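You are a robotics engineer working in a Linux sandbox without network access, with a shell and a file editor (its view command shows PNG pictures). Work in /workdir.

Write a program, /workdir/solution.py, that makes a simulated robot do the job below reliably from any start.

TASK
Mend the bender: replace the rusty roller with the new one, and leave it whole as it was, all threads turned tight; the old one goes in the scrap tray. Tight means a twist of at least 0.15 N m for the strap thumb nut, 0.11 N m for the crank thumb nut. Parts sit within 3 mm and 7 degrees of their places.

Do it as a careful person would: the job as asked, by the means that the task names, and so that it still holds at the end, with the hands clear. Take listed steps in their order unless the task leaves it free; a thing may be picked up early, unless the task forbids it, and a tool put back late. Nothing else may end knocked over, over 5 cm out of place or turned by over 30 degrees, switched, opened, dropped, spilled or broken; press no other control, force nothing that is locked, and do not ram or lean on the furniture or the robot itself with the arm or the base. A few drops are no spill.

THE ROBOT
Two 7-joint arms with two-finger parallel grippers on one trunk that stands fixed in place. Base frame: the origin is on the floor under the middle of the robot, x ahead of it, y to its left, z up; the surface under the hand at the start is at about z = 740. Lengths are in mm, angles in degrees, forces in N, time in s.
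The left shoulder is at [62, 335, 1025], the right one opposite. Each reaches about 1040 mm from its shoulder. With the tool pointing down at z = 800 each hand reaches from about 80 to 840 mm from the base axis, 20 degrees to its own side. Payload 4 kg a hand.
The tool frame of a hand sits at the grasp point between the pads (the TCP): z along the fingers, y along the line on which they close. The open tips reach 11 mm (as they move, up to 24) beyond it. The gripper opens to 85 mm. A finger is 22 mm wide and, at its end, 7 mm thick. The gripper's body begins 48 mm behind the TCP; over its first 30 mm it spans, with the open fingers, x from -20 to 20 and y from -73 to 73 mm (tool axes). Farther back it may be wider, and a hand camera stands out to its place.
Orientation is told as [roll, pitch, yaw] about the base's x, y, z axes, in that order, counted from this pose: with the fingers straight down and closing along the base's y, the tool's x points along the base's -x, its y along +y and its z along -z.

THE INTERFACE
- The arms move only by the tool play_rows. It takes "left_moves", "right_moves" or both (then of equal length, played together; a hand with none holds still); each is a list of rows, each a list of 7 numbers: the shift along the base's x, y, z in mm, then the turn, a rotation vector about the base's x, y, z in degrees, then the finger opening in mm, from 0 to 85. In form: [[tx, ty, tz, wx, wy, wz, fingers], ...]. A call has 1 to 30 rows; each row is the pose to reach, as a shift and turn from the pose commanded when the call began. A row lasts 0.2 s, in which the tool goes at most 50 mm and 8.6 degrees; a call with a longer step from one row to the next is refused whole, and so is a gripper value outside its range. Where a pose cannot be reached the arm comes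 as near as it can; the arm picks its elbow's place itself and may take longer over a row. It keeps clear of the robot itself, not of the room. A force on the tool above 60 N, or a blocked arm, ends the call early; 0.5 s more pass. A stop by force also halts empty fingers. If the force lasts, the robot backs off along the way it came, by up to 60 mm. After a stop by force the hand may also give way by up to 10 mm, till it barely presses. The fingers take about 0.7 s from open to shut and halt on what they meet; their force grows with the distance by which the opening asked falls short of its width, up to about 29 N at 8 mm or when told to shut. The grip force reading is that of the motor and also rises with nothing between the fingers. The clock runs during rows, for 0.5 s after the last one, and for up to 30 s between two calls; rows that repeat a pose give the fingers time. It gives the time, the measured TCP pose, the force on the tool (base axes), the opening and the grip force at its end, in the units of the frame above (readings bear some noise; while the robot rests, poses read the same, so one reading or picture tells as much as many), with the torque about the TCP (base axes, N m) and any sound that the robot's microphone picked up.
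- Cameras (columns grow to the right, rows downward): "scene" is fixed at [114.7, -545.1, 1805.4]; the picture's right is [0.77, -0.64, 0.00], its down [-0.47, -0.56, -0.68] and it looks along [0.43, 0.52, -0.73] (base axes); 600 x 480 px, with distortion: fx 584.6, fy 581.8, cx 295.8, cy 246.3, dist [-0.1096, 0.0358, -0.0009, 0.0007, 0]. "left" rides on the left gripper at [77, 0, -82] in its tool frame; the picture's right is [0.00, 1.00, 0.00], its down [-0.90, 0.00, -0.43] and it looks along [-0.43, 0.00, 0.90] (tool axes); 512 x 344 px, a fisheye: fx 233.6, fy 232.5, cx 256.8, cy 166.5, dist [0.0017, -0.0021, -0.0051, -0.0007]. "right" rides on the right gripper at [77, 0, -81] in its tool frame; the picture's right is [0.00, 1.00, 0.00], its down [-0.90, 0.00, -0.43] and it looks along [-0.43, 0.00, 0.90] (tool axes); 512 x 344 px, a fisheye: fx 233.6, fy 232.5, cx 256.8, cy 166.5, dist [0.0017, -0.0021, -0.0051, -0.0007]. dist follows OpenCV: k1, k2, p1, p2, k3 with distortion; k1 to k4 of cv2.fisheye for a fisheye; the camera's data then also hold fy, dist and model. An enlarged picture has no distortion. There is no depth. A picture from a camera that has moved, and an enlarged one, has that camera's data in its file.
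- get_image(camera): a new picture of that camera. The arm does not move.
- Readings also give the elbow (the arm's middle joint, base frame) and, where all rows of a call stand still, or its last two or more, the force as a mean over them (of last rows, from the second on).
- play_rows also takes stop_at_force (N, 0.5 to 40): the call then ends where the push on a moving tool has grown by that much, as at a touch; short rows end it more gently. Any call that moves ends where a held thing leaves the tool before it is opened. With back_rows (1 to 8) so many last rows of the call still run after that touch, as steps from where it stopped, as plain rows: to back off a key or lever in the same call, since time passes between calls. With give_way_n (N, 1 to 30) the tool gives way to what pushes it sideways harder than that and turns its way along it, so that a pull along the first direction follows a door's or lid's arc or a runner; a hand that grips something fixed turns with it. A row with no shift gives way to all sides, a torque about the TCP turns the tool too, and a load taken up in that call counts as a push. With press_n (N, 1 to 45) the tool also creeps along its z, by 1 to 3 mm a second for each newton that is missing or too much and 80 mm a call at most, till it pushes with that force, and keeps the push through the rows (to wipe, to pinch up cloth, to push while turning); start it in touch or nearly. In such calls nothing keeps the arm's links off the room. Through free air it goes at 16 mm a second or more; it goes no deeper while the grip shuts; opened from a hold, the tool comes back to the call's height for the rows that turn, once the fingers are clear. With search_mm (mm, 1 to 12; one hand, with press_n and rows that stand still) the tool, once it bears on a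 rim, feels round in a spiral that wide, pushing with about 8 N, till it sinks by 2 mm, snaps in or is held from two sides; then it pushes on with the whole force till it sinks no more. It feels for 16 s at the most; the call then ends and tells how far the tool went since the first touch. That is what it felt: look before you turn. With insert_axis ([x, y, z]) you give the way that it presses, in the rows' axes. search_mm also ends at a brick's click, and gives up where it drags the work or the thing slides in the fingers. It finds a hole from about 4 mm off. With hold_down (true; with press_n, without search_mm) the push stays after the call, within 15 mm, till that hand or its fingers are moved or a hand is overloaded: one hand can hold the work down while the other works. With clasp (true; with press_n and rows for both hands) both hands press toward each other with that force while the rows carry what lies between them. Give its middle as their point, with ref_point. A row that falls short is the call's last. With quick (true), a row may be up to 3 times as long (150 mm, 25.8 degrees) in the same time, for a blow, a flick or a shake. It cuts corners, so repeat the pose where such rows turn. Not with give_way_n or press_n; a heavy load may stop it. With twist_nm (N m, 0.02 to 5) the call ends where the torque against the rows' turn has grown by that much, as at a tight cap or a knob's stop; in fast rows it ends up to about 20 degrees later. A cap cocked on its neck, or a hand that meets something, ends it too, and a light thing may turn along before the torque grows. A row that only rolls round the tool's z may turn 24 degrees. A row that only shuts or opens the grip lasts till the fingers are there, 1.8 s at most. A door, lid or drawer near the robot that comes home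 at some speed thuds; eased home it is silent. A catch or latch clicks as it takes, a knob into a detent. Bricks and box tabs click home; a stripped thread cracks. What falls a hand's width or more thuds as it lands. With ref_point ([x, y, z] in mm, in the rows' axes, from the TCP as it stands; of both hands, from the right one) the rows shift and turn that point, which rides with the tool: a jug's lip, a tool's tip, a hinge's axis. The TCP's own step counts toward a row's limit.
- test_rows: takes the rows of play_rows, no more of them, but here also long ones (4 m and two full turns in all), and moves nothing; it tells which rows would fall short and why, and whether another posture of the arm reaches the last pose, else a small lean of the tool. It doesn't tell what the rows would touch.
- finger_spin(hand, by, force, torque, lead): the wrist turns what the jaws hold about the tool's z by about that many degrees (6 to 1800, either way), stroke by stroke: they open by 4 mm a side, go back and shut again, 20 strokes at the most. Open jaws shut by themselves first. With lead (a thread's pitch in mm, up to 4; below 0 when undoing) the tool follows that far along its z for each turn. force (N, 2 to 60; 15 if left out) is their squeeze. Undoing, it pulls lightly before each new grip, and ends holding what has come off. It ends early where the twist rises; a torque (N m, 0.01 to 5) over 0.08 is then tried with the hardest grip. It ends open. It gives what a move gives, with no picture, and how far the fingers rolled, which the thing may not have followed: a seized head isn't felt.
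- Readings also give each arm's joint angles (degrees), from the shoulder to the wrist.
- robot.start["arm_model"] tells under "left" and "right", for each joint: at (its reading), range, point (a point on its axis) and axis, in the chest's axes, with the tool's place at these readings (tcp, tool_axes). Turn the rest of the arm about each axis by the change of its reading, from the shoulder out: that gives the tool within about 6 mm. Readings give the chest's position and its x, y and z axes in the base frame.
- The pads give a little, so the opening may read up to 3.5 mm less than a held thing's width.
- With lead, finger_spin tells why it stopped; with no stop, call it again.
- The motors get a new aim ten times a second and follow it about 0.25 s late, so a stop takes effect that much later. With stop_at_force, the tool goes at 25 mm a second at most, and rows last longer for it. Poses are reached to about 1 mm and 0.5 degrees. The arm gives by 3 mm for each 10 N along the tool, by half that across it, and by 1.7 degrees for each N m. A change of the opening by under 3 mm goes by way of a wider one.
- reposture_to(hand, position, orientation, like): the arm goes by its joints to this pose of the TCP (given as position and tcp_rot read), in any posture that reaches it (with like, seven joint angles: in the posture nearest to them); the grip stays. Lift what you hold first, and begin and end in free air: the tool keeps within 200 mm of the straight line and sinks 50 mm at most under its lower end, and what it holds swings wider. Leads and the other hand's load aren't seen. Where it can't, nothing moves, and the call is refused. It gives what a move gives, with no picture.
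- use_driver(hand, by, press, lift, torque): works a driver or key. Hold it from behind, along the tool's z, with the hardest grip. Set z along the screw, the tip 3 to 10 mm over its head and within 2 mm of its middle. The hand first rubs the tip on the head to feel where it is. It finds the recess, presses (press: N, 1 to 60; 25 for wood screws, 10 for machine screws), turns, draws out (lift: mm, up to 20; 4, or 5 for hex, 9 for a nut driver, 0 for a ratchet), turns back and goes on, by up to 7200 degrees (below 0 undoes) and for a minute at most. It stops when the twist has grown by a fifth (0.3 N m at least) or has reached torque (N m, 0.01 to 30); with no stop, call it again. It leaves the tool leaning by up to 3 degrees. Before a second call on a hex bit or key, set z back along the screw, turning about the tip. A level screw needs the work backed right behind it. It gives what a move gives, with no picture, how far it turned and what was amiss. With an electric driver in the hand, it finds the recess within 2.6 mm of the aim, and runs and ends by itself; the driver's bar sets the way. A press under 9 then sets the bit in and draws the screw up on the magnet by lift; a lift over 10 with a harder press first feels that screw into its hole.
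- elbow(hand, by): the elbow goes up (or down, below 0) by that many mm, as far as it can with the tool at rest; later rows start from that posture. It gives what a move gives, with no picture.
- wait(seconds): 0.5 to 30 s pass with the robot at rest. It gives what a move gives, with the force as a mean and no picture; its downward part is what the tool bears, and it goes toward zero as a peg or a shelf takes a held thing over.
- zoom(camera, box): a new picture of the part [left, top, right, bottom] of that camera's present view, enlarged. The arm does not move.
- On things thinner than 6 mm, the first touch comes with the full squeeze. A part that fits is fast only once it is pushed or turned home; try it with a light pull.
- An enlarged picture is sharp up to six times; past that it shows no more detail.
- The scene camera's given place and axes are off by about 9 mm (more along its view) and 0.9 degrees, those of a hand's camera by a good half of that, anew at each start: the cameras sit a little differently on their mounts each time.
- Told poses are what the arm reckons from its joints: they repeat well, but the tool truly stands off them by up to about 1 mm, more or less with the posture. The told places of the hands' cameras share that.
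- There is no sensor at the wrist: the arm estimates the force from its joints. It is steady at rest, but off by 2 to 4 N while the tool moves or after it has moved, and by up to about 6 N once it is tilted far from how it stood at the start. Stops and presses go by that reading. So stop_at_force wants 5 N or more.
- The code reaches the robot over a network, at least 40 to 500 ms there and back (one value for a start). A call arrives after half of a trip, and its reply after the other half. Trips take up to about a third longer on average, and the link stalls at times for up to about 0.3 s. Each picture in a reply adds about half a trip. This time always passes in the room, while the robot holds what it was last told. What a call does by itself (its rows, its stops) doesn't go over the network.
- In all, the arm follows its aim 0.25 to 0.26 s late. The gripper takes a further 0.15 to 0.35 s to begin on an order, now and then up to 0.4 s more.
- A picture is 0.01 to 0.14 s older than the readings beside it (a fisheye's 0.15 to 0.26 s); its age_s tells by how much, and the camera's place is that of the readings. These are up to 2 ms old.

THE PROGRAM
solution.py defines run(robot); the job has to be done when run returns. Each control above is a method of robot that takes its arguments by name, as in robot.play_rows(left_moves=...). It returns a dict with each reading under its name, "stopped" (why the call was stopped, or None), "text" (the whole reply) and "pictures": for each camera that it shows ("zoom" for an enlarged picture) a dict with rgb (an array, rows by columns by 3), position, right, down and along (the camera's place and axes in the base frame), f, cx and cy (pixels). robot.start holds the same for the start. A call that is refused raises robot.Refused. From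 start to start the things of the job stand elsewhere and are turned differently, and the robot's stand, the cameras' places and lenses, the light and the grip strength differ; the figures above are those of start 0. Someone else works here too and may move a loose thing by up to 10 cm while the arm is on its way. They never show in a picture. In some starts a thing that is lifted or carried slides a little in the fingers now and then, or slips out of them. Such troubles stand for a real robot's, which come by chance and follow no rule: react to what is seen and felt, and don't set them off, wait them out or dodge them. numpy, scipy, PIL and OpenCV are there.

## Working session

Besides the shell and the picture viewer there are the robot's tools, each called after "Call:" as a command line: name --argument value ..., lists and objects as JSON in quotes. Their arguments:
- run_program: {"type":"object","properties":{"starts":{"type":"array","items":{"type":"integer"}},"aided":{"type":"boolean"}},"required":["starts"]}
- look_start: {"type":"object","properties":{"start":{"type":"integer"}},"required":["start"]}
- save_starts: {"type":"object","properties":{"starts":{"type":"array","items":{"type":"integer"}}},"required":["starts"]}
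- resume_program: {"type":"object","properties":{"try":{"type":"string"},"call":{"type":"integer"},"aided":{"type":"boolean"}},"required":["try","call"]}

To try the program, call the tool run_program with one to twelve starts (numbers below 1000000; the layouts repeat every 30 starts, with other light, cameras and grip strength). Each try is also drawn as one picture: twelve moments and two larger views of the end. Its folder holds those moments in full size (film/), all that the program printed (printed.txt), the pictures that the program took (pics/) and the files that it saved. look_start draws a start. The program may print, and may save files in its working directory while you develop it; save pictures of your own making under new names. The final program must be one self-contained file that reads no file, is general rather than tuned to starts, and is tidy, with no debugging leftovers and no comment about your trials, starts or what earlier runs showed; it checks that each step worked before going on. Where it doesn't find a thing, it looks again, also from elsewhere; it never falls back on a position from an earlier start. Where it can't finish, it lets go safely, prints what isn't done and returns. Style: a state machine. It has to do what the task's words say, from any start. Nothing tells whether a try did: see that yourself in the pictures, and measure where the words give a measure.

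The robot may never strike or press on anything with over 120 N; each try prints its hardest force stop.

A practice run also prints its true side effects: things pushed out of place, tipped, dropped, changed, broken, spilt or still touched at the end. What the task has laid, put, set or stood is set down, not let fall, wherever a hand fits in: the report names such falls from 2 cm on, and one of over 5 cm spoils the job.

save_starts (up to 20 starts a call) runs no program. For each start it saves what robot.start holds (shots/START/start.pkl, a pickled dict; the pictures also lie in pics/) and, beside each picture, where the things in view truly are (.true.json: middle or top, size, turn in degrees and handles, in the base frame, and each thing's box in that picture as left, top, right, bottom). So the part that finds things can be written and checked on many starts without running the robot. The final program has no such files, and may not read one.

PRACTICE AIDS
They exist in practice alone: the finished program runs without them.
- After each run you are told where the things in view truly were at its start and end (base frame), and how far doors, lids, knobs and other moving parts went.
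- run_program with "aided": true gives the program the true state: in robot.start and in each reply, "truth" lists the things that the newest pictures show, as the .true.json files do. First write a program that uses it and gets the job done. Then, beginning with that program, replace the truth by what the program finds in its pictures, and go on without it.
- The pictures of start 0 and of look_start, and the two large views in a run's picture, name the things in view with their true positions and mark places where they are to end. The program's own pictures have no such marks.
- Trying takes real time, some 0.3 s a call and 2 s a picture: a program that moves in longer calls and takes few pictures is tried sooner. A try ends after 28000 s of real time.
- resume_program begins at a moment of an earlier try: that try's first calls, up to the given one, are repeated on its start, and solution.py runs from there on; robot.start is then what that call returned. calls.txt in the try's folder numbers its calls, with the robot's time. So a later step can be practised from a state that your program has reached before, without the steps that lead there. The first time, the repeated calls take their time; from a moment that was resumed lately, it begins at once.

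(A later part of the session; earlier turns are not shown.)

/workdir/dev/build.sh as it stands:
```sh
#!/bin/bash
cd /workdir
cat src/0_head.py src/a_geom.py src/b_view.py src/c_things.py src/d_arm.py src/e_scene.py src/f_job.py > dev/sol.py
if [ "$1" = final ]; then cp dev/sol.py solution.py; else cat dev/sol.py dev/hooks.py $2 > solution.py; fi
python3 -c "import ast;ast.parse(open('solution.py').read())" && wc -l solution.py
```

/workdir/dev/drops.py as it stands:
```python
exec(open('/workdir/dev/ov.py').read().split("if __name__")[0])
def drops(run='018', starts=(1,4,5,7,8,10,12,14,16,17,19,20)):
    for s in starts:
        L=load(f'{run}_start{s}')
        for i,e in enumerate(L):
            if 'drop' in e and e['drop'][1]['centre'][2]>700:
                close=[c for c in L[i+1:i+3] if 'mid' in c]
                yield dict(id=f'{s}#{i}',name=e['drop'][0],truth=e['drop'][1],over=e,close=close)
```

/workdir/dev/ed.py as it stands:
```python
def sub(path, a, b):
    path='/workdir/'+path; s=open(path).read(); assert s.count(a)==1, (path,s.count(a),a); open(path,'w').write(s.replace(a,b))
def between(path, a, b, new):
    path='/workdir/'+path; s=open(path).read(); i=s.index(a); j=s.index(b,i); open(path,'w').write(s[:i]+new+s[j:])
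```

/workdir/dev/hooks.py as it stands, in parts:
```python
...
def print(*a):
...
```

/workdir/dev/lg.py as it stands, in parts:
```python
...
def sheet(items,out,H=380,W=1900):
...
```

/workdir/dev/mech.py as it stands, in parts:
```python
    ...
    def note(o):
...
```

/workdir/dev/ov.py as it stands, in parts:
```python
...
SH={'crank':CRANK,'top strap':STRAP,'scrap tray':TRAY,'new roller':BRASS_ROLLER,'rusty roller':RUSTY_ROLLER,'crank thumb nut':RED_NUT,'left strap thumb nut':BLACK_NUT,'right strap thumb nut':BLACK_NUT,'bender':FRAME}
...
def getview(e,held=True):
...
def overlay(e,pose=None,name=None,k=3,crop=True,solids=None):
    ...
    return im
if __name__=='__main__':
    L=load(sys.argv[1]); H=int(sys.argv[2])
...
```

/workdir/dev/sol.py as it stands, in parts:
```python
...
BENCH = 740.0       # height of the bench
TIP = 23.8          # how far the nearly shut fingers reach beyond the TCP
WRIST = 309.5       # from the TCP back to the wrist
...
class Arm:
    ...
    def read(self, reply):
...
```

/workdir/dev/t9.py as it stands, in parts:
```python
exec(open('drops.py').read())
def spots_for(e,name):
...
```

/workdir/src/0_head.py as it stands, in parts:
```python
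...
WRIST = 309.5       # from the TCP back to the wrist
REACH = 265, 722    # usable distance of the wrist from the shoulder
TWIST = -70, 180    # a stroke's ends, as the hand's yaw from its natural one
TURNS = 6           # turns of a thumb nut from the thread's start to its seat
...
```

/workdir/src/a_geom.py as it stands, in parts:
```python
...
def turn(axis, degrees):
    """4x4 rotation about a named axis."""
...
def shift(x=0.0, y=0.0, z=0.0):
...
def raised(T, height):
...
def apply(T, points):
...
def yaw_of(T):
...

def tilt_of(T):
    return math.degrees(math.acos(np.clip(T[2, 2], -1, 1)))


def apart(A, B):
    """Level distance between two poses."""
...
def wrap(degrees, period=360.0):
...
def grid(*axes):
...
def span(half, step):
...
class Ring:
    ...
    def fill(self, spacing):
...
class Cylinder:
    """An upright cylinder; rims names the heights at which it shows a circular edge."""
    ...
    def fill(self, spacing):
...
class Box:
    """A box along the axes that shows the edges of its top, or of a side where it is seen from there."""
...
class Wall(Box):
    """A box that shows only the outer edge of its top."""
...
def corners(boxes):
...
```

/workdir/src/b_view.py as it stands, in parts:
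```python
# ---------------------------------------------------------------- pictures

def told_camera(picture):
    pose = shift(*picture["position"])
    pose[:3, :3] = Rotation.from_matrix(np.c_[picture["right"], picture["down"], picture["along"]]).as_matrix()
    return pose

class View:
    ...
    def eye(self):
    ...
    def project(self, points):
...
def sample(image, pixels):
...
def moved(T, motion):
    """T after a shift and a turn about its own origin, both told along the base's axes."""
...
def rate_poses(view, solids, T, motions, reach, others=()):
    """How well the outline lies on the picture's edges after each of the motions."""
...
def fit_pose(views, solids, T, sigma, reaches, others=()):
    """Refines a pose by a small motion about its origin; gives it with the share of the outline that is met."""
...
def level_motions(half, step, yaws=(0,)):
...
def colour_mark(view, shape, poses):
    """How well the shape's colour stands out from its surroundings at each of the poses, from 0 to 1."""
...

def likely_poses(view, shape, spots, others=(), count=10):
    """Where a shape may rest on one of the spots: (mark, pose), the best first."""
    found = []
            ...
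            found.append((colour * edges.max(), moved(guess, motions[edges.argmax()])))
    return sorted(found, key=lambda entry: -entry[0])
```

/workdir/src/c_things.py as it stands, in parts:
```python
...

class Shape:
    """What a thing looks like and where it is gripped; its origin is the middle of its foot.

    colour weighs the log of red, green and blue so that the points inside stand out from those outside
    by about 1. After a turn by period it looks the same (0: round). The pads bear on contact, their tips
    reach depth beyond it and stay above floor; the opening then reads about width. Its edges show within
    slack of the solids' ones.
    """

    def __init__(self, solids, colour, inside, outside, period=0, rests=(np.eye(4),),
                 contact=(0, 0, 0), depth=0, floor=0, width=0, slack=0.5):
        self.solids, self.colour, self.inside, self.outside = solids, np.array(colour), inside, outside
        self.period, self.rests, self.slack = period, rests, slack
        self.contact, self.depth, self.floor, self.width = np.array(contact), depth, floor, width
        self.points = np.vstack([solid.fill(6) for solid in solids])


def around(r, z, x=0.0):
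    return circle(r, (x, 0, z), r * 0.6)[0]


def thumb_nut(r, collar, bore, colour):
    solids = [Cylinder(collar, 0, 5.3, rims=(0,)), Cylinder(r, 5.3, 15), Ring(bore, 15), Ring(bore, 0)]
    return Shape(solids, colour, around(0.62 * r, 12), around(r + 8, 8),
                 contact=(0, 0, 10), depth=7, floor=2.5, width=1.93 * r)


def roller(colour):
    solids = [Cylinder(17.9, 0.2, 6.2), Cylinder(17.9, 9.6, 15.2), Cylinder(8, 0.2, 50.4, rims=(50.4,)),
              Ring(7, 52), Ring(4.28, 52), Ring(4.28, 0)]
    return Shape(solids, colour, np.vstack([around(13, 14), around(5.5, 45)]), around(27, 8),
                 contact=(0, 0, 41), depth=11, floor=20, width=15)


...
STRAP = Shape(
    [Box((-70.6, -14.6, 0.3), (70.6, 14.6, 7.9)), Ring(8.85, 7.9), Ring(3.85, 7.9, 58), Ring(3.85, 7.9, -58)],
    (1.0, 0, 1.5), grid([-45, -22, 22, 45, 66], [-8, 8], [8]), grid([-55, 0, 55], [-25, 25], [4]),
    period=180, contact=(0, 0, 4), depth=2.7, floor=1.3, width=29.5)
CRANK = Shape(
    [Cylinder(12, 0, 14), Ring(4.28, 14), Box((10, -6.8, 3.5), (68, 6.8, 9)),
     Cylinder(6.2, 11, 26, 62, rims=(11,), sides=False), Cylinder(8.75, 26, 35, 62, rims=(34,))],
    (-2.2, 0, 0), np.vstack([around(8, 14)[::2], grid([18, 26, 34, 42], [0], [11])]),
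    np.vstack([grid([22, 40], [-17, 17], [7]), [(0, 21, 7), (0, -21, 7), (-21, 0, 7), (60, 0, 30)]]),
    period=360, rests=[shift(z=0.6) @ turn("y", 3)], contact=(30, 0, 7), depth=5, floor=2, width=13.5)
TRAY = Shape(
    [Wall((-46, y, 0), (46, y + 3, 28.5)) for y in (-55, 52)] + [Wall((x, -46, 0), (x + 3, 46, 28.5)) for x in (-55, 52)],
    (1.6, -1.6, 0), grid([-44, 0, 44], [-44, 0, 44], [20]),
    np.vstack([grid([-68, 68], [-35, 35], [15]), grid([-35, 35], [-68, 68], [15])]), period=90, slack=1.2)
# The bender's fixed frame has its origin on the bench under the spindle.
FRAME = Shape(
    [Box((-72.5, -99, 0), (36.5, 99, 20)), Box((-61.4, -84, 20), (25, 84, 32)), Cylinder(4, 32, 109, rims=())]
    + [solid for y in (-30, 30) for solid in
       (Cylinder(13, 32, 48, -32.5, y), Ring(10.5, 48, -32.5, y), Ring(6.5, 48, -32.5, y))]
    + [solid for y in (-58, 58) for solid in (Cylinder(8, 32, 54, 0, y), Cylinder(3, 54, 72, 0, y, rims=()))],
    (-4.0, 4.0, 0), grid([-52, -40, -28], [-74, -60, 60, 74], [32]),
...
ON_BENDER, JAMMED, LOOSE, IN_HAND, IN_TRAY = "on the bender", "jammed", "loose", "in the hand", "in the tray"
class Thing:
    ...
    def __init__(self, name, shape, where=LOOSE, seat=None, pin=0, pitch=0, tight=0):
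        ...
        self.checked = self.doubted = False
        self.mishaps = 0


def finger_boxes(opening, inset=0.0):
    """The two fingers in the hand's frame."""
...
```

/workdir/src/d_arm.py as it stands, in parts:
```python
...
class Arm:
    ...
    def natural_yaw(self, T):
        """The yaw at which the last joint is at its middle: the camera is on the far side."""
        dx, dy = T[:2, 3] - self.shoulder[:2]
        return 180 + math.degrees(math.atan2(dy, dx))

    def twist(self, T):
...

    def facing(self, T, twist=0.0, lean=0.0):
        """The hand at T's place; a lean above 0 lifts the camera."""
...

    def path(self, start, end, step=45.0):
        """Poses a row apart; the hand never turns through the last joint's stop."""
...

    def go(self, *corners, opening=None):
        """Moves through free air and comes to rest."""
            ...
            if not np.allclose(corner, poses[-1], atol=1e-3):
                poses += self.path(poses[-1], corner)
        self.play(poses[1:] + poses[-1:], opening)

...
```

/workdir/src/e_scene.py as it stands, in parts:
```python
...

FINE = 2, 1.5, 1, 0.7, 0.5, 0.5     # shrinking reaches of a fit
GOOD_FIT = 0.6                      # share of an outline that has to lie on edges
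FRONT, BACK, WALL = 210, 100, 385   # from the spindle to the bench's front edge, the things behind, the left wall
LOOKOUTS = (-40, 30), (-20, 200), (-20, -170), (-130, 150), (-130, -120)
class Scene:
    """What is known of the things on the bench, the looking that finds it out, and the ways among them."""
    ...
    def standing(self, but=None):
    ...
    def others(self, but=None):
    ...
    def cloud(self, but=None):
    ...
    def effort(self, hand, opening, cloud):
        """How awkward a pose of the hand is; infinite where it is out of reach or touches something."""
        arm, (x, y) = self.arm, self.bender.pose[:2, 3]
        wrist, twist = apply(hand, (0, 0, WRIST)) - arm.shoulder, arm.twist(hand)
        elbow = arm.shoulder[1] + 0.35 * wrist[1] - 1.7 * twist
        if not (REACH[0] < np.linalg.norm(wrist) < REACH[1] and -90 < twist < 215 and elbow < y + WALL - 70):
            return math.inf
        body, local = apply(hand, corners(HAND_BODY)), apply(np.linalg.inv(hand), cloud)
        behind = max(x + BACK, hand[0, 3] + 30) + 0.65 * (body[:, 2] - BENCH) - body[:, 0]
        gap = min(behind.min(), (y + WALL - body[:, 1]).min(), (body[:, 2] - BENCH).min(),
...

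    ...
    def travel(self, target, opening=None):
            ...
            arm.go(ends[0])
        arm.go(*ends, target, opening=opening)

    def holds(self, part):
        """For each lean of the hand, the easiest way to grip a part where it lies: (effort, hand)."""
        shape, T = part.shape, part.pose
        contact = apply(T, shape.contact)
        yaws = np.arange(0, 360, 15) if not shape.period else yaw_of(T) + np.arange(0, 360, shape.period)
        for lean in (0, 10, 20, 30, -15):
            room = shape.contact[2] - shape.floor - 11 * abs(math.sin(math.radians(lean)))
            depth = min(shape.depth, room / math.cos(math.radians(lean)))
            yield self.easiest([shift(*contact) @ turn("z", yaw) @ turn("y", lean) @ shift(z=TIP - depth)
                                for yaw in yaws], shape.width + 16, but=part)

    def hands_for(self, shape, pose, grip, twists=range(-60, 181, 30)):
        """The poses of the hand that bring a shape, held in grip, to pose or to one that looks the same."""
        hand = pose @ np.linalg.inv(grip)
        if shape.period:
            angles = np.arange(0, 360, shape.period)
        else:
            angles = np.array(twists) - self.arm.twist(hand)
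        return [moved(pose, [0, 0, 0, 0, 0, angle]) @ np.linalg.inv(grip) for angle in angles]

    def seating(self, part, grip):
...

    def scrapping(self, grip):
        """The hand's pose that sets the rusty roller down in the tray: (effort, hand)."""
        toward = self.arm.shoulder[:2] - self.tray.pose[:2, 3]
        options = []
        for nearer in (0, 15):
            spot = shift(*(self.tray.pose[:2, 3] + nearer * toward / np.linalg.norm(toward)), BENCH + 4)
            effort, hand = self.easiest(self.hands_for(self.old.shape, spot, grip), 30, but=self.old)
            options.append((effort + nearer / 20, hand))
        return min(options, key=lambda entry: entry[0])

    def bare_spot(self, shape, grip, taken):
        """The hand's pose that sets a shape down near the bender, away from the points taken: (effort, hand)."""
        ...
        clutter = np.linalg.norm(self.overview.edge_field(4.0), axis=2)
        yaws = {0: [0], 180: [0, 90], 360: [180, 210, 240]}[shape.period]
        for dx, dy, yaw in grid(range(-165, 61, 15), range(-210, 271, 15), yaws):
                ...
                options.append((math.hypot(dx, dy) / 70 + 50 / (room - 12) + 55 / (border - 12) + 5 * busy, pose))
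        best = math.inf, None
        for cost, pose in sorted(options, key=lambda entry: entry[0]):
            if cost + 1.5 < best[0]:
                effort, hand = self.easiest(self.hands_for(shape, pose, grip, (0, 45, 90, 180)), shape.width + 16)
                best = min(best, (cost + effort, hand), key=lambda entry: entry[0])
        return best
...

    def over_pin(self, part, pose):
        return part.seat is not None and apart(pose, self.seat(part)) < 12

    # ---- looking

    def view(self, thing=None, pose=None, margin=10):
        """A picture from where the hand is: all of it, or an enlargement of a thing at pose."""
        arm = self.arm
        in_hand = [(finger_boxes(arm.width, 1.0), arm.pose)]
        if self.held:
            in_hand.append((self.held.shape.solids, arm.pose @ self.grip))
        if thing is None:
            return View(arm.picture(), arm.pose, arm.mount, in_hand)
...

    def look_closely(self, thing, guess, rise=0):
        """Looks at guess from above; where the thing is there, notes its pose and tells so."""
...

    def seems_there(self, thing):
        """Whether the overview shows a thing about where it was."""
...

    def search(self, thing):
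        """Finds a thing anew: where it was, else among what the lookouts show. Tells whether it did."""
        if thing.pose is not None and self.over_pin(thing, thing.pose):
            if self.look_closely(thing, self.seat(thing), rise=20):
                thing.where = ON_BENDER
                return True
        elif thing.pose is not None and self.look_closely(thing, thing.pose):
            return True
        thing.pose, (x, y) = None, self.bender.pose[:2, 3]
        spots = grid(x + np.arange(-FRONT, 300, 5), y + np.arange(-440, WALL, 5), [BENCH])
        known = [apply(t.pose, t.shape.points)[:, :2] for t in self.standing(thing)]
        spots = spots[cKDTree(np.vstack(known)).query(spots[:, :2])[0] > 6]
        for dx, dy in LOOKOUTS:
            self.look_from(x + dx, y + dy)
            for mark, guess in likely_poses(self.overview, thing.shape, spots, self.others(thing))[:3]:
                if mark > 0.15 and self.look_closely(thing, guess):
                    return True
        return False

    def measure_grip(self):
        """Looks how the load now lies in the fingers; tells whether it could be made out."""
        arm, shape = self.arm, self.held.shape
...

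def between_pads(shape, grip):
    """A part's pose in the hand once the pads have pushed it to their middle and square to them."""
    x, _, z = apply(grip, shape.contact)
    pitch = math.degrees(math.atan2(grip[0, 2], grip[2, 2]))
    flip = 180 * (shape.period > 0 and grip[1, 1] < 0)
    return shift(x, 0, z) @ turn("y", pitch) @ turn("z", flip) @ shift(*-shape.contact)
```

View /workdir/dev/a.png

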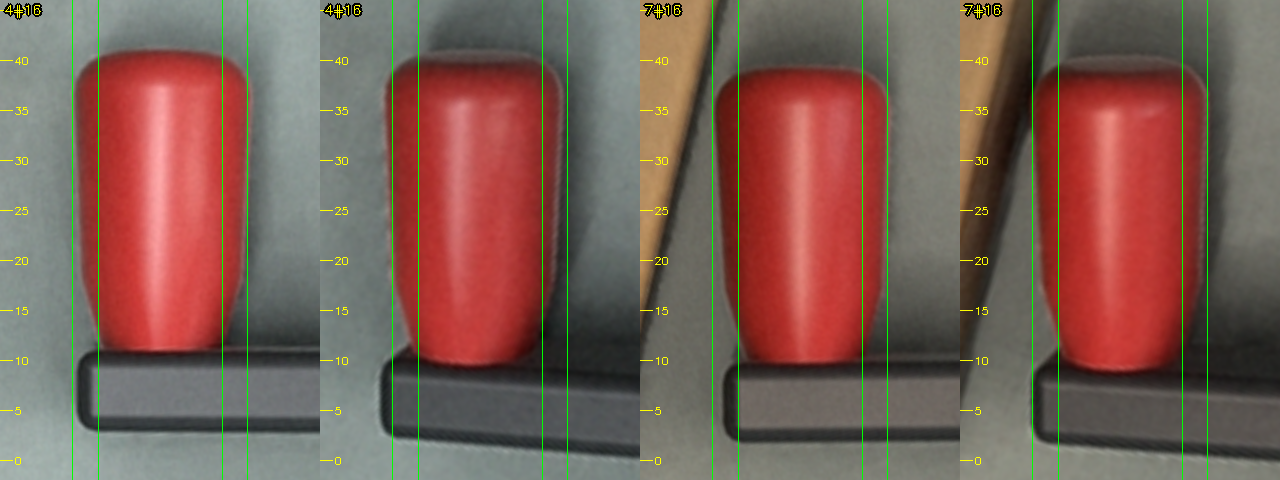

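```bash
cd /workdir; cp -r src dev/src_v1; python3 - <<'E'
exec(open('dev/ed.py').read())
# ---- head
sub('src/0_head.py','''REACH = 265, 722    # usable distance of the wrist from the shoulder
''','''UPPER_ARM, FOREARM = 420, 316
REACH = 265, 722    # usable distance of the wrist from the shoulder
LEAN = -35, 50      # how far the hand can lean near the bench; above 0 the camera is lifted
''')
# ---- geometry
sub('src/a_geom.py','''def tilt_of(T):''','''def heading(vector):
    return math.degrees(math.atan2(vector[1], vector[0]))


def tilt_of(T):''')
# ---- view
between('src/b_view.py','def likely_poses','\n    return sorted(found','''def likely_poses(view, shape, spots, others=(), count=6):
    """Where a shape may lie on one of the spots: (mark, pose), the best first."""
    found = []
    for rest in shape.rests:
        attitudes = shape.turned(rest)
        poses = np.repeat(attitudes, len(spots), 0)
        poses[:, :3, 3] += np.tile(spots, (len(attitudes), 1))
        marks = np.concatenate([colour_mark(view, shape, batch)
                                for batch in np.array_split(poses, 1 + len(poses) // 20000)])
        for _ in range(count):
            guess, colour = poses[marks.argmax()], marks.max()
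            if colour < 0.25:
                break
            marks[(np.linalg.norm(poses[:, :3, 3] - guess[:3, 3], axis=1) < 20)
                  & ((poses[:, :3, :3] * guess[:3, :3]).sum((1, 2)) > (2.7 if shape.period else -3))] = 0
            motions = level_motions(12, 2, span(15 * (len(attitudes) > 1), 3))
            edges = rate_poses(view, shape.solids, guess, motions, 3.0, others)
            found.append((colour * edges.max(), moved(guess, motions[edges.argmax()])))''')
# ---- things
between('src/c_things.py','class Shape:','def around','''class Shape:
    """What a thing looks like and where it is gripped; its origin is the middle of its foot.

    colour weighs the log of red, green and blue so that the points inside stand out from those outside
    by about 1. After a turn by period it looks the same (0: round). rests are the ways in which it may lie,
    the upright one first. The pads bear on one of the contacts, along its y, and their tips reach depth
    beyond it; the opening then reads about width. Its edges show within slack of the solids' ones.
    """

    def __init__(self, solids, colour, inside, outside, period=0, rests=(np.eye(4),),
                 contacts=(), depth=0, width=0, slack=0.5):
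        self.solids, self.colour, self.inside, self.outside = solids, np.array(colour), inside, outside
        self.period, self.slack, self.contacts, self.depth, self.width = period, slack, contacts, depth, width
        self.points = np.vstack([solid.fill(6) for solid in solids])
        self.rests = [self.grounded(rest) for rest in rests]

    def middle(self, T):
        return apply(T, (self.points.min(0) + self.points.max(0)) / 2)

    def lowest(self, T):
        return min(apply(T, self.points)[:, 2].min(), T[2, 3])

    def grounded(self, T):
        """T shifted so that the shape lies on the origin."""
        return shift(*-self.middle(T)[:2], -self.lowest(T)) @ T

    def turned(self, rest):
        """A rest in all the directions that look different."""
        period = self.period if abs(rest[2, 2]) > 0.99 else 360
        return [turn("z", yaw) @ rest for yaw in range(0, period or 1, 12)]


''')
sub('src/c_things.py','''    return Shape(solids, colour, around(0.62 * r, 12), around(r + 8, 8),
                 contact=(0, 0, 10), depth=7, floor=2.5, width=1.93 * r)''','''    return Shape(solids, colour, around(0.62 * r, 12), around(r + 8, 8),
                 rests=[turn("y", tilt) for tilt in (0, 50, 90, 135, 180)],
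                 contacts=[shift(z=10)], depth=7, width=1.93 * r)''')
sub('src/c_things.py','''                 contact=(0, 0, 41), depth=11, floor=20, width=15)''','''                 rests=[turn("y", tilt) for tilt in (0, 90, 105)], contacts=[shift(z=41)], depth=11, width=15)''')
sub('src/c_things.py','''    period=180, contact=(0, 0, 4), depth=2.7, floor=1.3, width=29.5)''','''    period=180, rests=[np.eye(4), turn("y", 18), turn("x", 45)], contacts=[shift(z=4)], depth=2.7, width=29.5)''')
sub('src/c_things.py','''Cylinder(8.75, 26, 35, 62, rims=(34,))],''','''Cylinder(8.5, 18, 37, 62, rims=(35,))],''')
sub('src/c_things.py','''Cylinder(6.2, 11, 26, 62,''','''Cylinder(6.2, 11, 18, 62,''')
sub('src/c_things.py','''    period=360, rests=[shift(z=0.6) @ turn("y", 3)], contact=(30, 0, 7), depth=5, floor=2, width=13.5)''','''    period=360, rests=[turn("y", 3), turn("x", 88), turn("x", -88)],
    contacts=[shift(30, 0, 7), shift(62, 0, 28) @ turn("z", 90)], depth=5, width=13.5)''')
sub('src/c_things.py','''    [Wall((-46, y, 0), (46, y + 3, 28.5)) for y in (-55, 52)] + [Wall((x, -46, 0), (x + 3, 46, 28.5)) for x in (-55, 52)],
''','''    [Wall((-46, y, 0), (46, y + 3, 28.5)) for y in (-55, 52)]
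    + [Wall((x, -46, 0), (x + 3, 46, 28.5)) for x in (-55, 52)],
''')
sub('src/c_things.py','''period=90, slack=1.2)
''','''period=90, slack=1.2)
TRAY_FLOOR = Box((-52, -52, 0), (52, 52, 4))
''')
sub('src/c_things.py','''        self.mishaps = 0
''','''        self.mishaps = self.takes = 0
''')
E
grep -n "FRAME\|contact\|\.floor\|rests" src/*.py | grep -v c_things
```

```text
src/b_view.py:191:    for rest in shape.rests:
src/e_scene.py:14:        self.bender, self.tray = Thing("bender", FRAME, ON_BENDER), Thing("scrap tray", TRAY)
src/e_scene.py:89:        contact = apply(T, shape.contact)
src/e_scene.py:92:            room = shape.contact[2] - shape.floor - 11 * abs(math.sin(math.radians(lean)))
src/e_scene.py:94:            yield self.easiest([shift(*contact) @ turn("z", yaw) @ turn("y", lean) @ shift(z=TIP - depth)
src/e_scene.py:134:            pose = shift(x + dx, y + dy, BENCH) @ turn("z", yaw) @ shape.rests[0]
src/e_scene.py:153:            grip = shift(z=STRAP.depth - STRAP.contact[2] - TIP)
src/e_scene.py:250:        ray = apply(self.grip, shape.contact) - view.eye
src/e_scene.py:268:    x, _, z = apply(grip, shape.contact)
src/e_scene.py:271:    return shift(x, 0, z) @ turn("y", pitch) @ turn("z", flip) @ shift(*-shape.contact)
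src/f_job.py:26:            for mark, pose in likely_poses(scene.overview, FRAME, spots)[:1]:
src/f_job.py:163:        """Lowers the load till it rests, and lets go."""
src/f_job.py:274:        return self.arm.facing(raised(self.part.pose, shape.contact[2] + TIP - shape.depth), twist)
```

```bash
cd /workdir; python3 - <<'E'
exec(open('dev/ed.py').read())
sub('src/c_things.py','around(8, 14)[::2], grid([18, 26, 34, 42], [0], [11])','around(8, 10)[::2], grid([18, 26, 34, 42], [0], [8])')
sub('src/c_things.py','around(13, 14), around(5.5, 45)','around(13, 11), around(5.5, 45)')
# ---- arm
sub('src/d_arm.py','''        dx, dy = T[:2, 3] - self.shoulder[:2]
        return 180 + math.degrees(math.atan2(dy, dx))
''','''        return 180 + heading(T[:3, 3] - self.shoulder)
''')
sub('src/d_arm.py','''    def facing(self, T,''','''    def wrist_joints(self, hand):
        """With the elbow upright: the forearm's roll, the wrist's bend and the last joint's twist; None out of reach."""
        wrist = apply(hand, (0, 0, WRIST)) - self.shoulder
        far = np.linalg.norm(wrist)
        if not REACH[0] < far < REACH[1]:
            return None
        dip = math.acos((FOREARM ** 2 + far ** 2 - UPPER_ARM ** 2) / (2 * FOREARM * far)) - math.asin(wrist[2] / far)
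        R = (turn("z", 180 + heading(wrist)) @ turn("y", 90 - math.degrees(dip))).T @ hand
        return heading(-R[:, 2]), tilt_of(R), wrap(heading((R[2, 0], -R[2, 1])) - 65) + 65

    def facing(self, T,''')
sub('src/d_arm.py','''    def go(self, *corners, opening=None):''','''    def go(self, *corners, opening=None, step=45.0):''')
sub('src/d_arm.py','''                poses += self.path(poses[-1], corner)''','''                poses += self.path(poses[-1], corner, step)''')
# ---- scene
between('src/e_scene.py','''        arm, (x, y) = self.arm, self.bender.pose[:2, 3]
        wrist, twist''','''        body, local''','''        arm, (x, y) = self.arm, self.bender.pose[:2, 3]
        roll, bend, twist = arm.wrist_joints(hand) or (0, 0, 0)
        elbow = 0.65 * arm.shoulder[1] + 0.35 * apply(hand, (0, 0, WRIST))[1] - 1.7 * twist
        if not (abs(roll) < 100 and 10 < bend < 110 and elbow < y + WALL - 70
                and all(-90 < angle < 215 for angle in (twist, arm.twist(hand)))):
            return math.inf
''')
sub('src/e_scene.py','''        arm.go(*ends, target, opening=opening)
''','''        arm.go(*ends, target, opening=opening, step=25 if self.held else 45)
''')
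between('src/e_scene.py','    def holds(self, part):','    def hands_for','''    def holds(self, part):
        """For each lean of the hand, the easiest way to grip a part where it lies: (effort, hand)."""
        shape = part.shape
        contact = min((part.pose @ c for c in shape.contacts), key=lambda T: round(abs(T[2, 1])))
        room = contact[2, 3] - shape.lowest(part.pose) - 1.3
        if shape.period:
            yaws = heading(contact[:, 1]) + np.array([-90, 90])
        else:
            yaws = heading(contact[:, 2]) + np.arange(0, 360, 15 if abs(contact[2, 2]) > 0.99 else 180)
        for lean in (0, 10, 20, 30, -15) + (40, LEAN[1], -25, LEAN[0]) * (tilt_of(part.pose) > 10):
            sin, cos = abs(math.sin(math.radians(lean))), math.cos(math.radians(lean))
            corner = np.clip((room - 2.5 * cos) / (sin + 1e-6), 5, 11)
            depth = min(shape.depth, (room - corner * sin) / cos)
            back = turn("y", lean) @ shift(np.sign(lean) * (corner - 11), 0, TIP - depth)
            effort, hand = self.easiest([shift(*contact[:3, 3]) @ turn("z", yaw) @ back for yaw in yaws],
                                        shape.width + 16, but=part)
            if effort < math.inf and depth > 0:
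                yield effort + (11 - corner) / 3, hand

''')
between('src/e_scene.py','    def scrapping(self, grip):','    def bare_spot','''    def scrapping(self, grip):
        """The hand's pose that sets the rusty roller down in the tray: (effort, hand)."""
        shape, toward = self.old.shape, self.arm.shoulder[:2] - self.tray.pose[:2, 3]
        rest, options = righted(shape, grip, LEAN if tilt_of(grip) < 36 else (0, 0)), []
        for nearer in (0, 15):
            spot = shift(*(self.tray.pose[:2, 3] + nearer * toward / np.linalg.norm(toward)), BENCH + 4)
            effort, hand = self.easiest(self.hands_for(shape, spot @ rest, grip), 30, but=self.old)
            options.append((effort + nearer / 20, hand))
        return min(options, key=lambda entry: entry[0])

''')
between('src/e_scene.py','''        yaws = {0: [0], 180''','''        best = math.inf, None''','''        rest, leaning = righted(shape, grip), tilt_of(grip) > 25
        yaws = range(0, 360, 30) if leaning else {0: [0], 180: [0, 90], 360: [180, 210, 240]}[shape.period]
        for dx, dy, yaw in grid(range(-165, 61, 15), range(-210, 271, 15), yaws):
            pose = shift(x + dx, y + dy, BENCH) @ turn("z", yaw) @ rest
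            points = apply(pose, shape.points)
            room = things.query(points[::3, :2])[0].min()
            border = min(points[:, 0].min() - x + FRONT, x + BACK - points[:, 0].max(),
                         y + WALL - 60 - points[:, 1].max())
            if room > 16 and border > 22 and not self.over_tray(pose):
                busy = sample(clutter, self.overview.project(apply(pose, shape.outside))).mean()
                cost = math.hypot(dx, dy) / 70 + (50 + 50 * leaning) / (room - 12) + 70 / (border - 12) + 5 * busy
                options.append((cost, pose))
''')
sub('src/e_scene.py','''                effort, hand = self.easiest(self.hands_for(shape, pose, grip, (0, 45, 90, 180)), shape.width + 16)
                best = min(best, (cost + effort, hand), key=lambda entry: entry[0])''','''                hands = [pose @ np.linalg.inv(grip)] if leaning else self.hands_for(shape, pose, grip, (0, 45, 90, 180))
                effort, hand = self.easiest(hands, shape.width + 16)
                best = min(best, (cost + effort, hand), key=lambda entry: entry[0])''')
sub('src/e_scene.py','''            if cost + 1.5 < best[0]:''','''            if cost + 1.5 + tilt_of(rest @ np.linalg.inv(grip)) / 8 < best[0]:''')
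sub('src/e_scene.py','''            grip = shift(z=STRAP.depth - STRAP.contact[2] - TIP)
''','''            grip = shift(z=STRAP.depth - TIP) @ np.linalg.inv(STRAP.contacts[0])
''')
sub('src/e_scene.py','''    def over_pin(self, part, pose):
        return part.seat is not None and apart(pose, self.seat(part)) < 12
''','''    def over_pin(self, part, pose):
        return part.seat is not None and apart(pose, self.seat(part)) < 12

    def ground(self, places):
        """The points of the bench, the tray's floor or the bender's steps at these places."""
        spots = np.c_[places, np.full(len(places), BENCH)]
        for thing, box in ((self.tray, TRAY_FLOOR), (self.bender, FRAME.solids[0]), (self.bender, FRAME.solids[1])):
            if thing.pose is not None:
                local = apply(np.linalg.inv(thing.pose), spots)
                spots[((local > box.low) & (local < box.high))[:, :2].all(1), 2] = BENCH + box.high[2]
        return spots
''')
between('src/e_scene.py','    def look_closely(self','    def seems_there','''    def note(self, thing, pose, met):
        """Takes a pose for a thing's, where it fits the pictures and is not that of another thing; tells so."""
        if met < GOOD_FIT or np.median(cKDTree(self.cloud(thing)).query(apply(pose, thing.shape.points))[0]) < 3.6:
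            return False
        thing.pose = pose
        return True

    def go_and_view(self, thing, pose, twists, stand, margin):
        """A picture of pose and its margin from the easiest of some sides, with the hand at stand; None out of reach."""
        middle = shift(*thing.shape.middle(pose))
        effort, hand = self.easiest([self.arm.facing(middle, twist, lean) @ stand
                                     for twist in twists for lean in (0, 12, 25, -12)], 85)
        if effort == math.inf:
            return None
        self.travel(hand)
        return self.view(thing, pose, margin)

    def look_closely(self, thing, rise=0):
        """Looks whether a thing is about where it was, and notes just where."""
        view = self.go_and_view(thing, thing.pose, (0, 45, 90), shift(37, 0, 138), 14)
        return bool(view) and self.note(thing, *self.refine(thing, thing.pose, [view], 1.5 if rise else 15, rise))

    def make_out(self, thing, place, guesses, offsets):
        """Looks at place from two sides, whether a thing lies there like one of the guesses after some offset."""
        views = [self.go_and_view(thing, place, twists, shift(0, 0, 135), 25) for twists in ((-30, 0, 30), (110, 170))]
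        views = [view for view in views if view]
        return bool(views) and self.note(thing, *best_pose(views, thing.shape, guesses, offsets, self.others(thing)))

    def find_on_pin(self, part):
        seat, shape, turns = self.seat(part), part.shape, part.shape.turned(np.eye(4))
        offsets = grid(span(6, 3), span(6, 3), np.arange(0, part.pin - part.seat[2, 3] + 2, 3))
        if not self.make_out(part, raised(seat, 10), [seat @ T for T in turns], offsets):
            return False
        askew = abs(wrap(yaw_of(part.pose) - yaw_of(seat), shape.period)) > 10 if shape.period else False
        part.where = JAMMED if not part.pitch and (askew or part.pose[2, 3] > seat[2, 3] + 3) else ON_BENDER
        return True

    def find_near(self, thing, guess):
        shape = thing.shape
        spots = self.ground(shape.middle(guess)[:2] + grid(span(24, 3), span(24, 3)))
        place = shift(*spots[len(spots) // 2])
        guesses = [place @ T for rest in shape.rests for T in shape.turned(rest)]
        if not self.make_out(thing, raised(guess, place[2, 3] - shape.lowest(guess)), guesses, spots - place[:3, 3]):
            return False
        thing.where = LOOSE
        return True

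''')
between('src/e_scene.py','    def search(self','    def measure_grip','''    def search(self, thing):
        """Finds a thing anew: where it was, else among what the lookouts show. Tells whether it did."""
        if thing.pose is not None:
            if (self.over_pin(thing, thing.pose) and self.find_on_pin(thing)) or self.find_near(thing, thing.pose):
                return True
        x, y = self.bender.pose[:2, 3]
        places = grid(x + np.arange(-FRONT, 300, 5), y + np.arange(-440, WALL, 5))
        known = [apply(t.pose, t.shape.points)[:, :2] for t in self.standing(thing) if t is not self.bender]
        spots = self.ground(places[cKDTree(np.vstack(known or [(0, 0)])).query(places)[0] > 6])
        for dx, dy in LOOKOUTS:
            self.look_from(x + dx, y + dy)
            tried = []
            for mark, guess in likely_poses(self.overview, thing.shape, spots, self.others(thing)):
                middle = thing.shape.middle(guess)
                if mark > 0.15 and len(tried) < 3 and all(np.linalg.norm(middle - other) > 20 for other in tried):
                    if self.find_near(thing, guess):
                        return True
                    tried.append(middle)
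        return thing.seat is not None and self.find_on_pin(thing)

''')
sub('src/e_scene.py','''        ray = apply(self.grip, shape.contact) - view.eye
''','''        ray = (self.grip @ shape.contacts[0])[:3, 3] - view.eye
''')
s=open('src/e_scene.py').read(); i=s.index('def between_pads')
open('src/e_scene.py','w').write(s[:i]+'''def between_pads(shape, grip):
    """A part's pose in the hand once the pads have pushed it to their middle and square to them."""
    contact = max(shape.contacts, key=lambda c: abs((grip @ c)[1, 1]))
    T = grip @ contact
    pitch, flip = math.degrees(math.atan2(T[0, 2], T[2, 2])), 180 * (shape.period > 0 and T[1, 1] < 0)
    return shift(T[0, 3], 0, T[2, 3]) @ turn("y", pitch) @ turn("z", flip) @ np.linalg.inv(contact)


def righted(shape, grip, leans=LEAN):
    """How a part that is held in grip comes down on the origin, as near to upright as the hand can lean."""
    hand = shape.rests[0] @ np.linalg.inv(grip)
    lean = math.degrees(math.atan2(-hand[2, 0], hand[2, 2]))
    pose = shape.grounded(hand @ turn("y", np.clip(lean, *leans) - lean) @ grip)
    tips = apply(pose @ np.linalg.inv(grip), corners(finger_boxes(shape.width)))[:, 2].min()
    return raised(pose, max(0, -tips))

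''')
s=open('src/b_view.py').read().rstrip('\n')
open('src/b_view.py','w').write(s+'''


def best_pose(views, shape, guesses, offsets, others):
    """The pose near one of the guesses, after one of the offsets, that fits the views best; with the share met."""
    def best_of(T, motions, reach, others=()):
        marks = sum(rate_poses(view, shape.solids, T, motions, reach, others) for view in views)
        pose = moved(T, motions[marks.argmax()])
        return marks.max() * (1 + np.mean([colour_mark(view, shape, pose[None]) for view in views])), pose

    rough = [best_of(T, np.c_[offsets, 0 * offsets], 3.0) for T in guesses]
    fits = []
    for _, T in sorted(rough, key=lambda entry: -entry[0])[:8]:
        turns = bool(shape.period) or abs(T[2, 2]) < 0.99
        T = best_of(T, level_motions(4.5, 1.5, span(8 * turns, 2)), 1.5, others)[1]
        for sigma, handicap in (([2, 2, 0, 0, 0, 4 * turns], 0), ([3, 3, 3, 6, 6, 6 * turns], 0.1)):
            pose, met = fit_pose(views, shape.solids, T, sigma, np.maximum((3,) + FINE, shape.slack), others)
            fits.append((met - handicap, pose, met))
    return max(fits, key=lambda entry: entry[0])[1:]

''')
sub('src/e_scene.py','''FINE = 2, 1.5, 1, 0.7, 0.5, 0.5     # shrinking reaches of a fit
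GOOD_FIT = 0.6                      # share of an outline that has to lie on edges
''','')
sub('src/b_view.py','''# ---------------------------------------------------------------- pictures
''','''# ---------------------------------------------------------------- pictures

FINE = 2, 1.5, 1, 0.7, 0.5, 0.5     # shrinking reaches of a fit
GOOD_FIT = 0.6                      # share of an outline that has to lie on edges

''')
E
dev/build.sh; cd dev; cat > t10.py <<'E'
exec(open('drops.py').read())
class FakeArm: pass
def scene_of(e,name):
    s=Scene(FakeArm())
    for t in s.things: t.pose=e['poses'][t.name]
    return s,[t for t in s.things if t.name==name][0]
def solve(d,xy):
    s,thing=scene_of(d['over'],d['name']); shape=thing.shape
    spots = s.ground(xy + grid(span(24, 3), span(24, 3))); place = shift(*spots[len(spots) // 2])
    guesses = [place @ T for rest in shape.rests for T in shape.turned(rest)]
    P,met=best_pose([getview(x) for x in d['close']],shape,guesses,spots-place[:3,3],s.others(thing))
    return P,met,s.note(thing,P,met)
if __name__=='__main__':
  rng=np.random.default_rng(0)
  for d in sorted(drops(), key=lambda d:(d['name'][-9:],d['truth']['tilt'])):
    t=d['truth']; e=d['over']; b=e['poses']['bender'][:3,3]; c=np.array(t['centre']); sh=SH[d['name']]
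    if c[2]-b[2]>50 and np.hypot(*(c-b)[:2])<60: continue
    if len(sys.argv)>1 and sys.argv[1] not in d['name']: continue
    t0=time.time(); P,met,ok=solve(d,c[:2]+rng.uniform(-12,12,2))
    mid=(sh.points.min(0)+sh.points.max(0))/2
    if sh is CRANK: mid=(29.5,0,20)
    print(d['id'],d['name'][:11],t['tilt'],f'-> {tilt_of(P):.0f} met {met:.2f}',np.round(apply(P,mid)-c,1).tolist(),'' if ok else 'NO',round(time.time()-t0))
E
python3 t10.py
```

```text
1568 solution.py
8#16 crank 3 -> 3 met 0.81 [-0.2, 0.2, 0.1]  4
16#16 crank 3 -> 3 met 0.83 [-1.1, -0.1, 0.1]  4
1#16 crank 88 -> 88 met 0.67 [0.1, -0.2, 1.6]  4
4#16 crank 88 -> 88 met 0.58 [-0.5, 0.6, 1.6] NO 4
5#17 crank 88 -> 88 met 0.67 [0.1, 0.3, 1.6]  4
7#16 crank 88 -> 88 met 0.65 [1.2, 0.3, 1.6]  4
19#17 crank 88 -> 88 met 0.61 [-0.9, -0.3, 1.6]  4
20#16 crank 88 -> 88 met 0.63 [-0.0, 0.6, 1.6]  4
5#48 new roller 0 -> 0 met 0.96 [-0.2, -0.1, -0.7]  4
7#48 new roller 0 -> 1 met 0.87 [1.7, 0.7, 2.9]  4
8#42 new roller 0 -> 0 met 0.84 [0.2, -0.4, -0.7]  4
17#40 new roller 0 -> 0 met 0.85 [-0.6, -0.0, -0.7]  4
19#51 new roller 0 -> 0 met 0.88 [0.1, 0.1, -0.7]  4
1#44 new roller 90 -> 90 met 0.68 [0.7, -0.0, 0.8]  4
10#40 new roller 105 -> 104 met 0.76 [0.9, -0.5, -0.1]  4
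16#42 new roller 105 -> 105 met 0.61 [0.3, -0.5, 0.6]  4
20#42 new roller 105 -> 105 met 0.62 [-0.0, -0.6, 0.6]  4
1#20 left strap  0 -> 0 met 0.88 [-0.0, 0.0, 0.5]  4
4#10 crank thumb 0 -> 0 met 0.96 [-0.8, -0.0, 0.5]  4
4#24 right strap 0 -> 0 met 0.95 [-0.3, 0.6, 0.5]  4
5#22 left strap  0 -> 0 met 0.92 [-0.1, -0.2, 0.5]  4
5#27 right strap 0 -> 0 met 0.98 [0.5, -0.6, 0.5]  4
7#10 crank thumb 0 -> 0 met 0.90 [0.6, -1.4, 0.5]  4
7#20 left strap  0 -> 0 met 0.86 [0.8, -0.2, 0.5]  4
8#10 crank thumb 0 -> 0 met 0.91 [0.6, 0.2, 0.5]  4
10#18 left strap  0 -> 0 met 0.97 [-0.2, -0.6, 0.5]  4
14#20 left strap  0 -> 0 met 0.96 [0.6, -1.2, 0.5]  4
17#18 left strap  0 -> 0 met 0.94 [0.2, -0.5, 0.5]  4
17#22 right strap 0 -> 0 met 0.95 [-0.5, -0.6, 0.5]  4
19#22 left strap  0 -> 0 met 0.98 [-0.2, 0.3, 0.5]  4
20#10 crank thumb 0 -> 0 met 0.91 [-0.4, -0.3, 0.5]  4
20#24 right strap 0 -> 0 met 0.96 [-0.1, -0.0, 0.5]  4
7#24 right strap 50 -> 49 met 0.86 [1.4, -1.4, 4.0]  4
8#20 left strap  50 -> 50 met 0.90 [0.1, -0.0, 0.7]  4
16#20 left strap  50 -> 50 met 0.76 [-0.8, -0.8, 0.7]  4
4#20 left strap  90 -> 180 met 0.91 [-9.8, 36.1, -4.5] NO 4
10#10 crank thumb 90 -> 50 met 0.48 [3.8, 3.0, -1.4] NO 4
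14#24 right strap 90 -> 50 met 0.58 [0.0, 3.8, -1.3] NO 4
19#10 crank thumb 134 -> 135 met 0.94 [0.3, 0.2, 0.6]  4
1#10 crank thumb 180 -> 180 met 0.94 [0.0, -0.4, 0.5]  4
5#10 crank thumb 180 -> 180 met 0.92 [-0.6, -0.5, 0.5]  4
8#24 right strap 180 -> 3 met 0.92 [-0.1, 0.6, -2.0]  4
14#10 crank thumb 180 -> 180 met 0.95 [-0.4, -1.3, 0.5]  4
16#10 crank thumb 180 -> 180 met 0.85 [-0.3, -0.0, 0.5]  4
17#10 crank thumb 180 -> 180 met 0.85 [-0.1, -0.6, 2.3]  4
1#32 top strap 0 -> 0 met 0.84 [-1.0, -0.2, 0.1]  3
7#30 top strap 0 -> 3 met 0.86 [1.7, 1.3, 2.2]  3
16#30 top strap 0 -> 0 met 0.99 [-0.7, 0.1, 0.1]  3
17#28 top strap 0 -> 1 met 0.89 [-0.2, -0.0, 1.8]  3
10#28 top strap 19 -> 19 met 0.96 [-0.4, -0.0, 0.8]  3
20#30 top strap 43 -> 45 met 0.78 [0.3, 0.6, 0.0]  3
8#30 top strap 180 -> 0 met 1.00 [0.1, -0.1, 0.1]  3
17#34 rusty rolle 0 -> 0 met 0.82 [0.0, -0.1, -0.7]  4
5#41 rusty rolle 105 -> 105 met 0.70 [0.2, -0.6, 0.6]  4
7#36 rusty rolle 105 -> 105 met 0.57 [2.1, -2.6, 0.6] NO 4
8#36 rusty rolle 105 -> 105 met 0.66 [-1.5, -0.1, 0.6]  4
10#34 rusty rolle 105 -> 105 met 0.70 [-0.3, -0.7, 0.6]  4
16#36 rusty rolle 105 -> 105 met 0.69 [0.7, -0.9, 0.6]  4
```

```bash
cd /workdir; python3 - <<'E'
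exec(open('dev/ed.py').read())
sub('src/b_view.py','''    """The pose near one of the guesses, after one of the offsets, that fits the views best; with the share met."""''','''    """The pose that fits the views best, with the share of its outline that is met.

    It is sought at the offsets from the guesses, which hold a list of poses for each way of lying.
    """''')
sub('src/b_view.py','''    rough = [best_of(T, np.c_[offsets, 0 * offsets], 3.0) for T in guesses]
    fits = []
    for _, T in sorted(rough, key=lambda entry: -entry[0])[:8]:
''','''    rough, fits = [], []
    for poses in guesses:
        rough += sorted((best_of(T, np.c_[offsets, 0 * offsets], 3.0) for T in poses), key=lambda entry: -entry[0])[:4]
    for _, T in rough:
''')
sub('src/e_scene.py','[seat @ T for T in turns], offsets','[[seat @ T for T in turns]], offsets')
sub('src/e_scene.py','guesses = [place @ T for rest in shape.rests for T in shape.turned(rest)]','guesses = [[place @ T for T in shape.turned(rest)] for rest in shape.rests]')
sub('dev/t10.py','guesses = [place @ T for rest in shape.rests for T in shape.turned(rest)]','guesses = [[place @ T for T in shape.turned(rest)] for rest in shape.rests]')
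E
dev/build.sh; cd dev; cat > t11.py <<'E'
exec(open('t10.py').read().split("if __name__")[0])
ims=[]
for d in drops():
    if d['id'] not in sys.argv[1:]: continue
    t=d['truth']; c=np.array(t['centre'])
    P,met,ok=solve(d,c[:2]); print(d['id'],t['tilt'],round(tilt_of(P)),round(met,2),ok)
    for x in d['close']: ims.append((d['id'],overlay(x,P,d['name'])))
sheet(ims,'/workdir/dev/a.png',300)
E
python3 t11.py 4#16 16#42 8#24 14#24 10#10 4#20 7#36
```

```text
1572 solution.py
4#16 88 88 0.69 True
4#20 90 0 0.94 False
7#36 105 105 0.57 False
8#24 180 0 0.76 True
10#10 90 90 0.9 True
14#24 90 135 0.57 False
16#42 105 105 0.61 True
```

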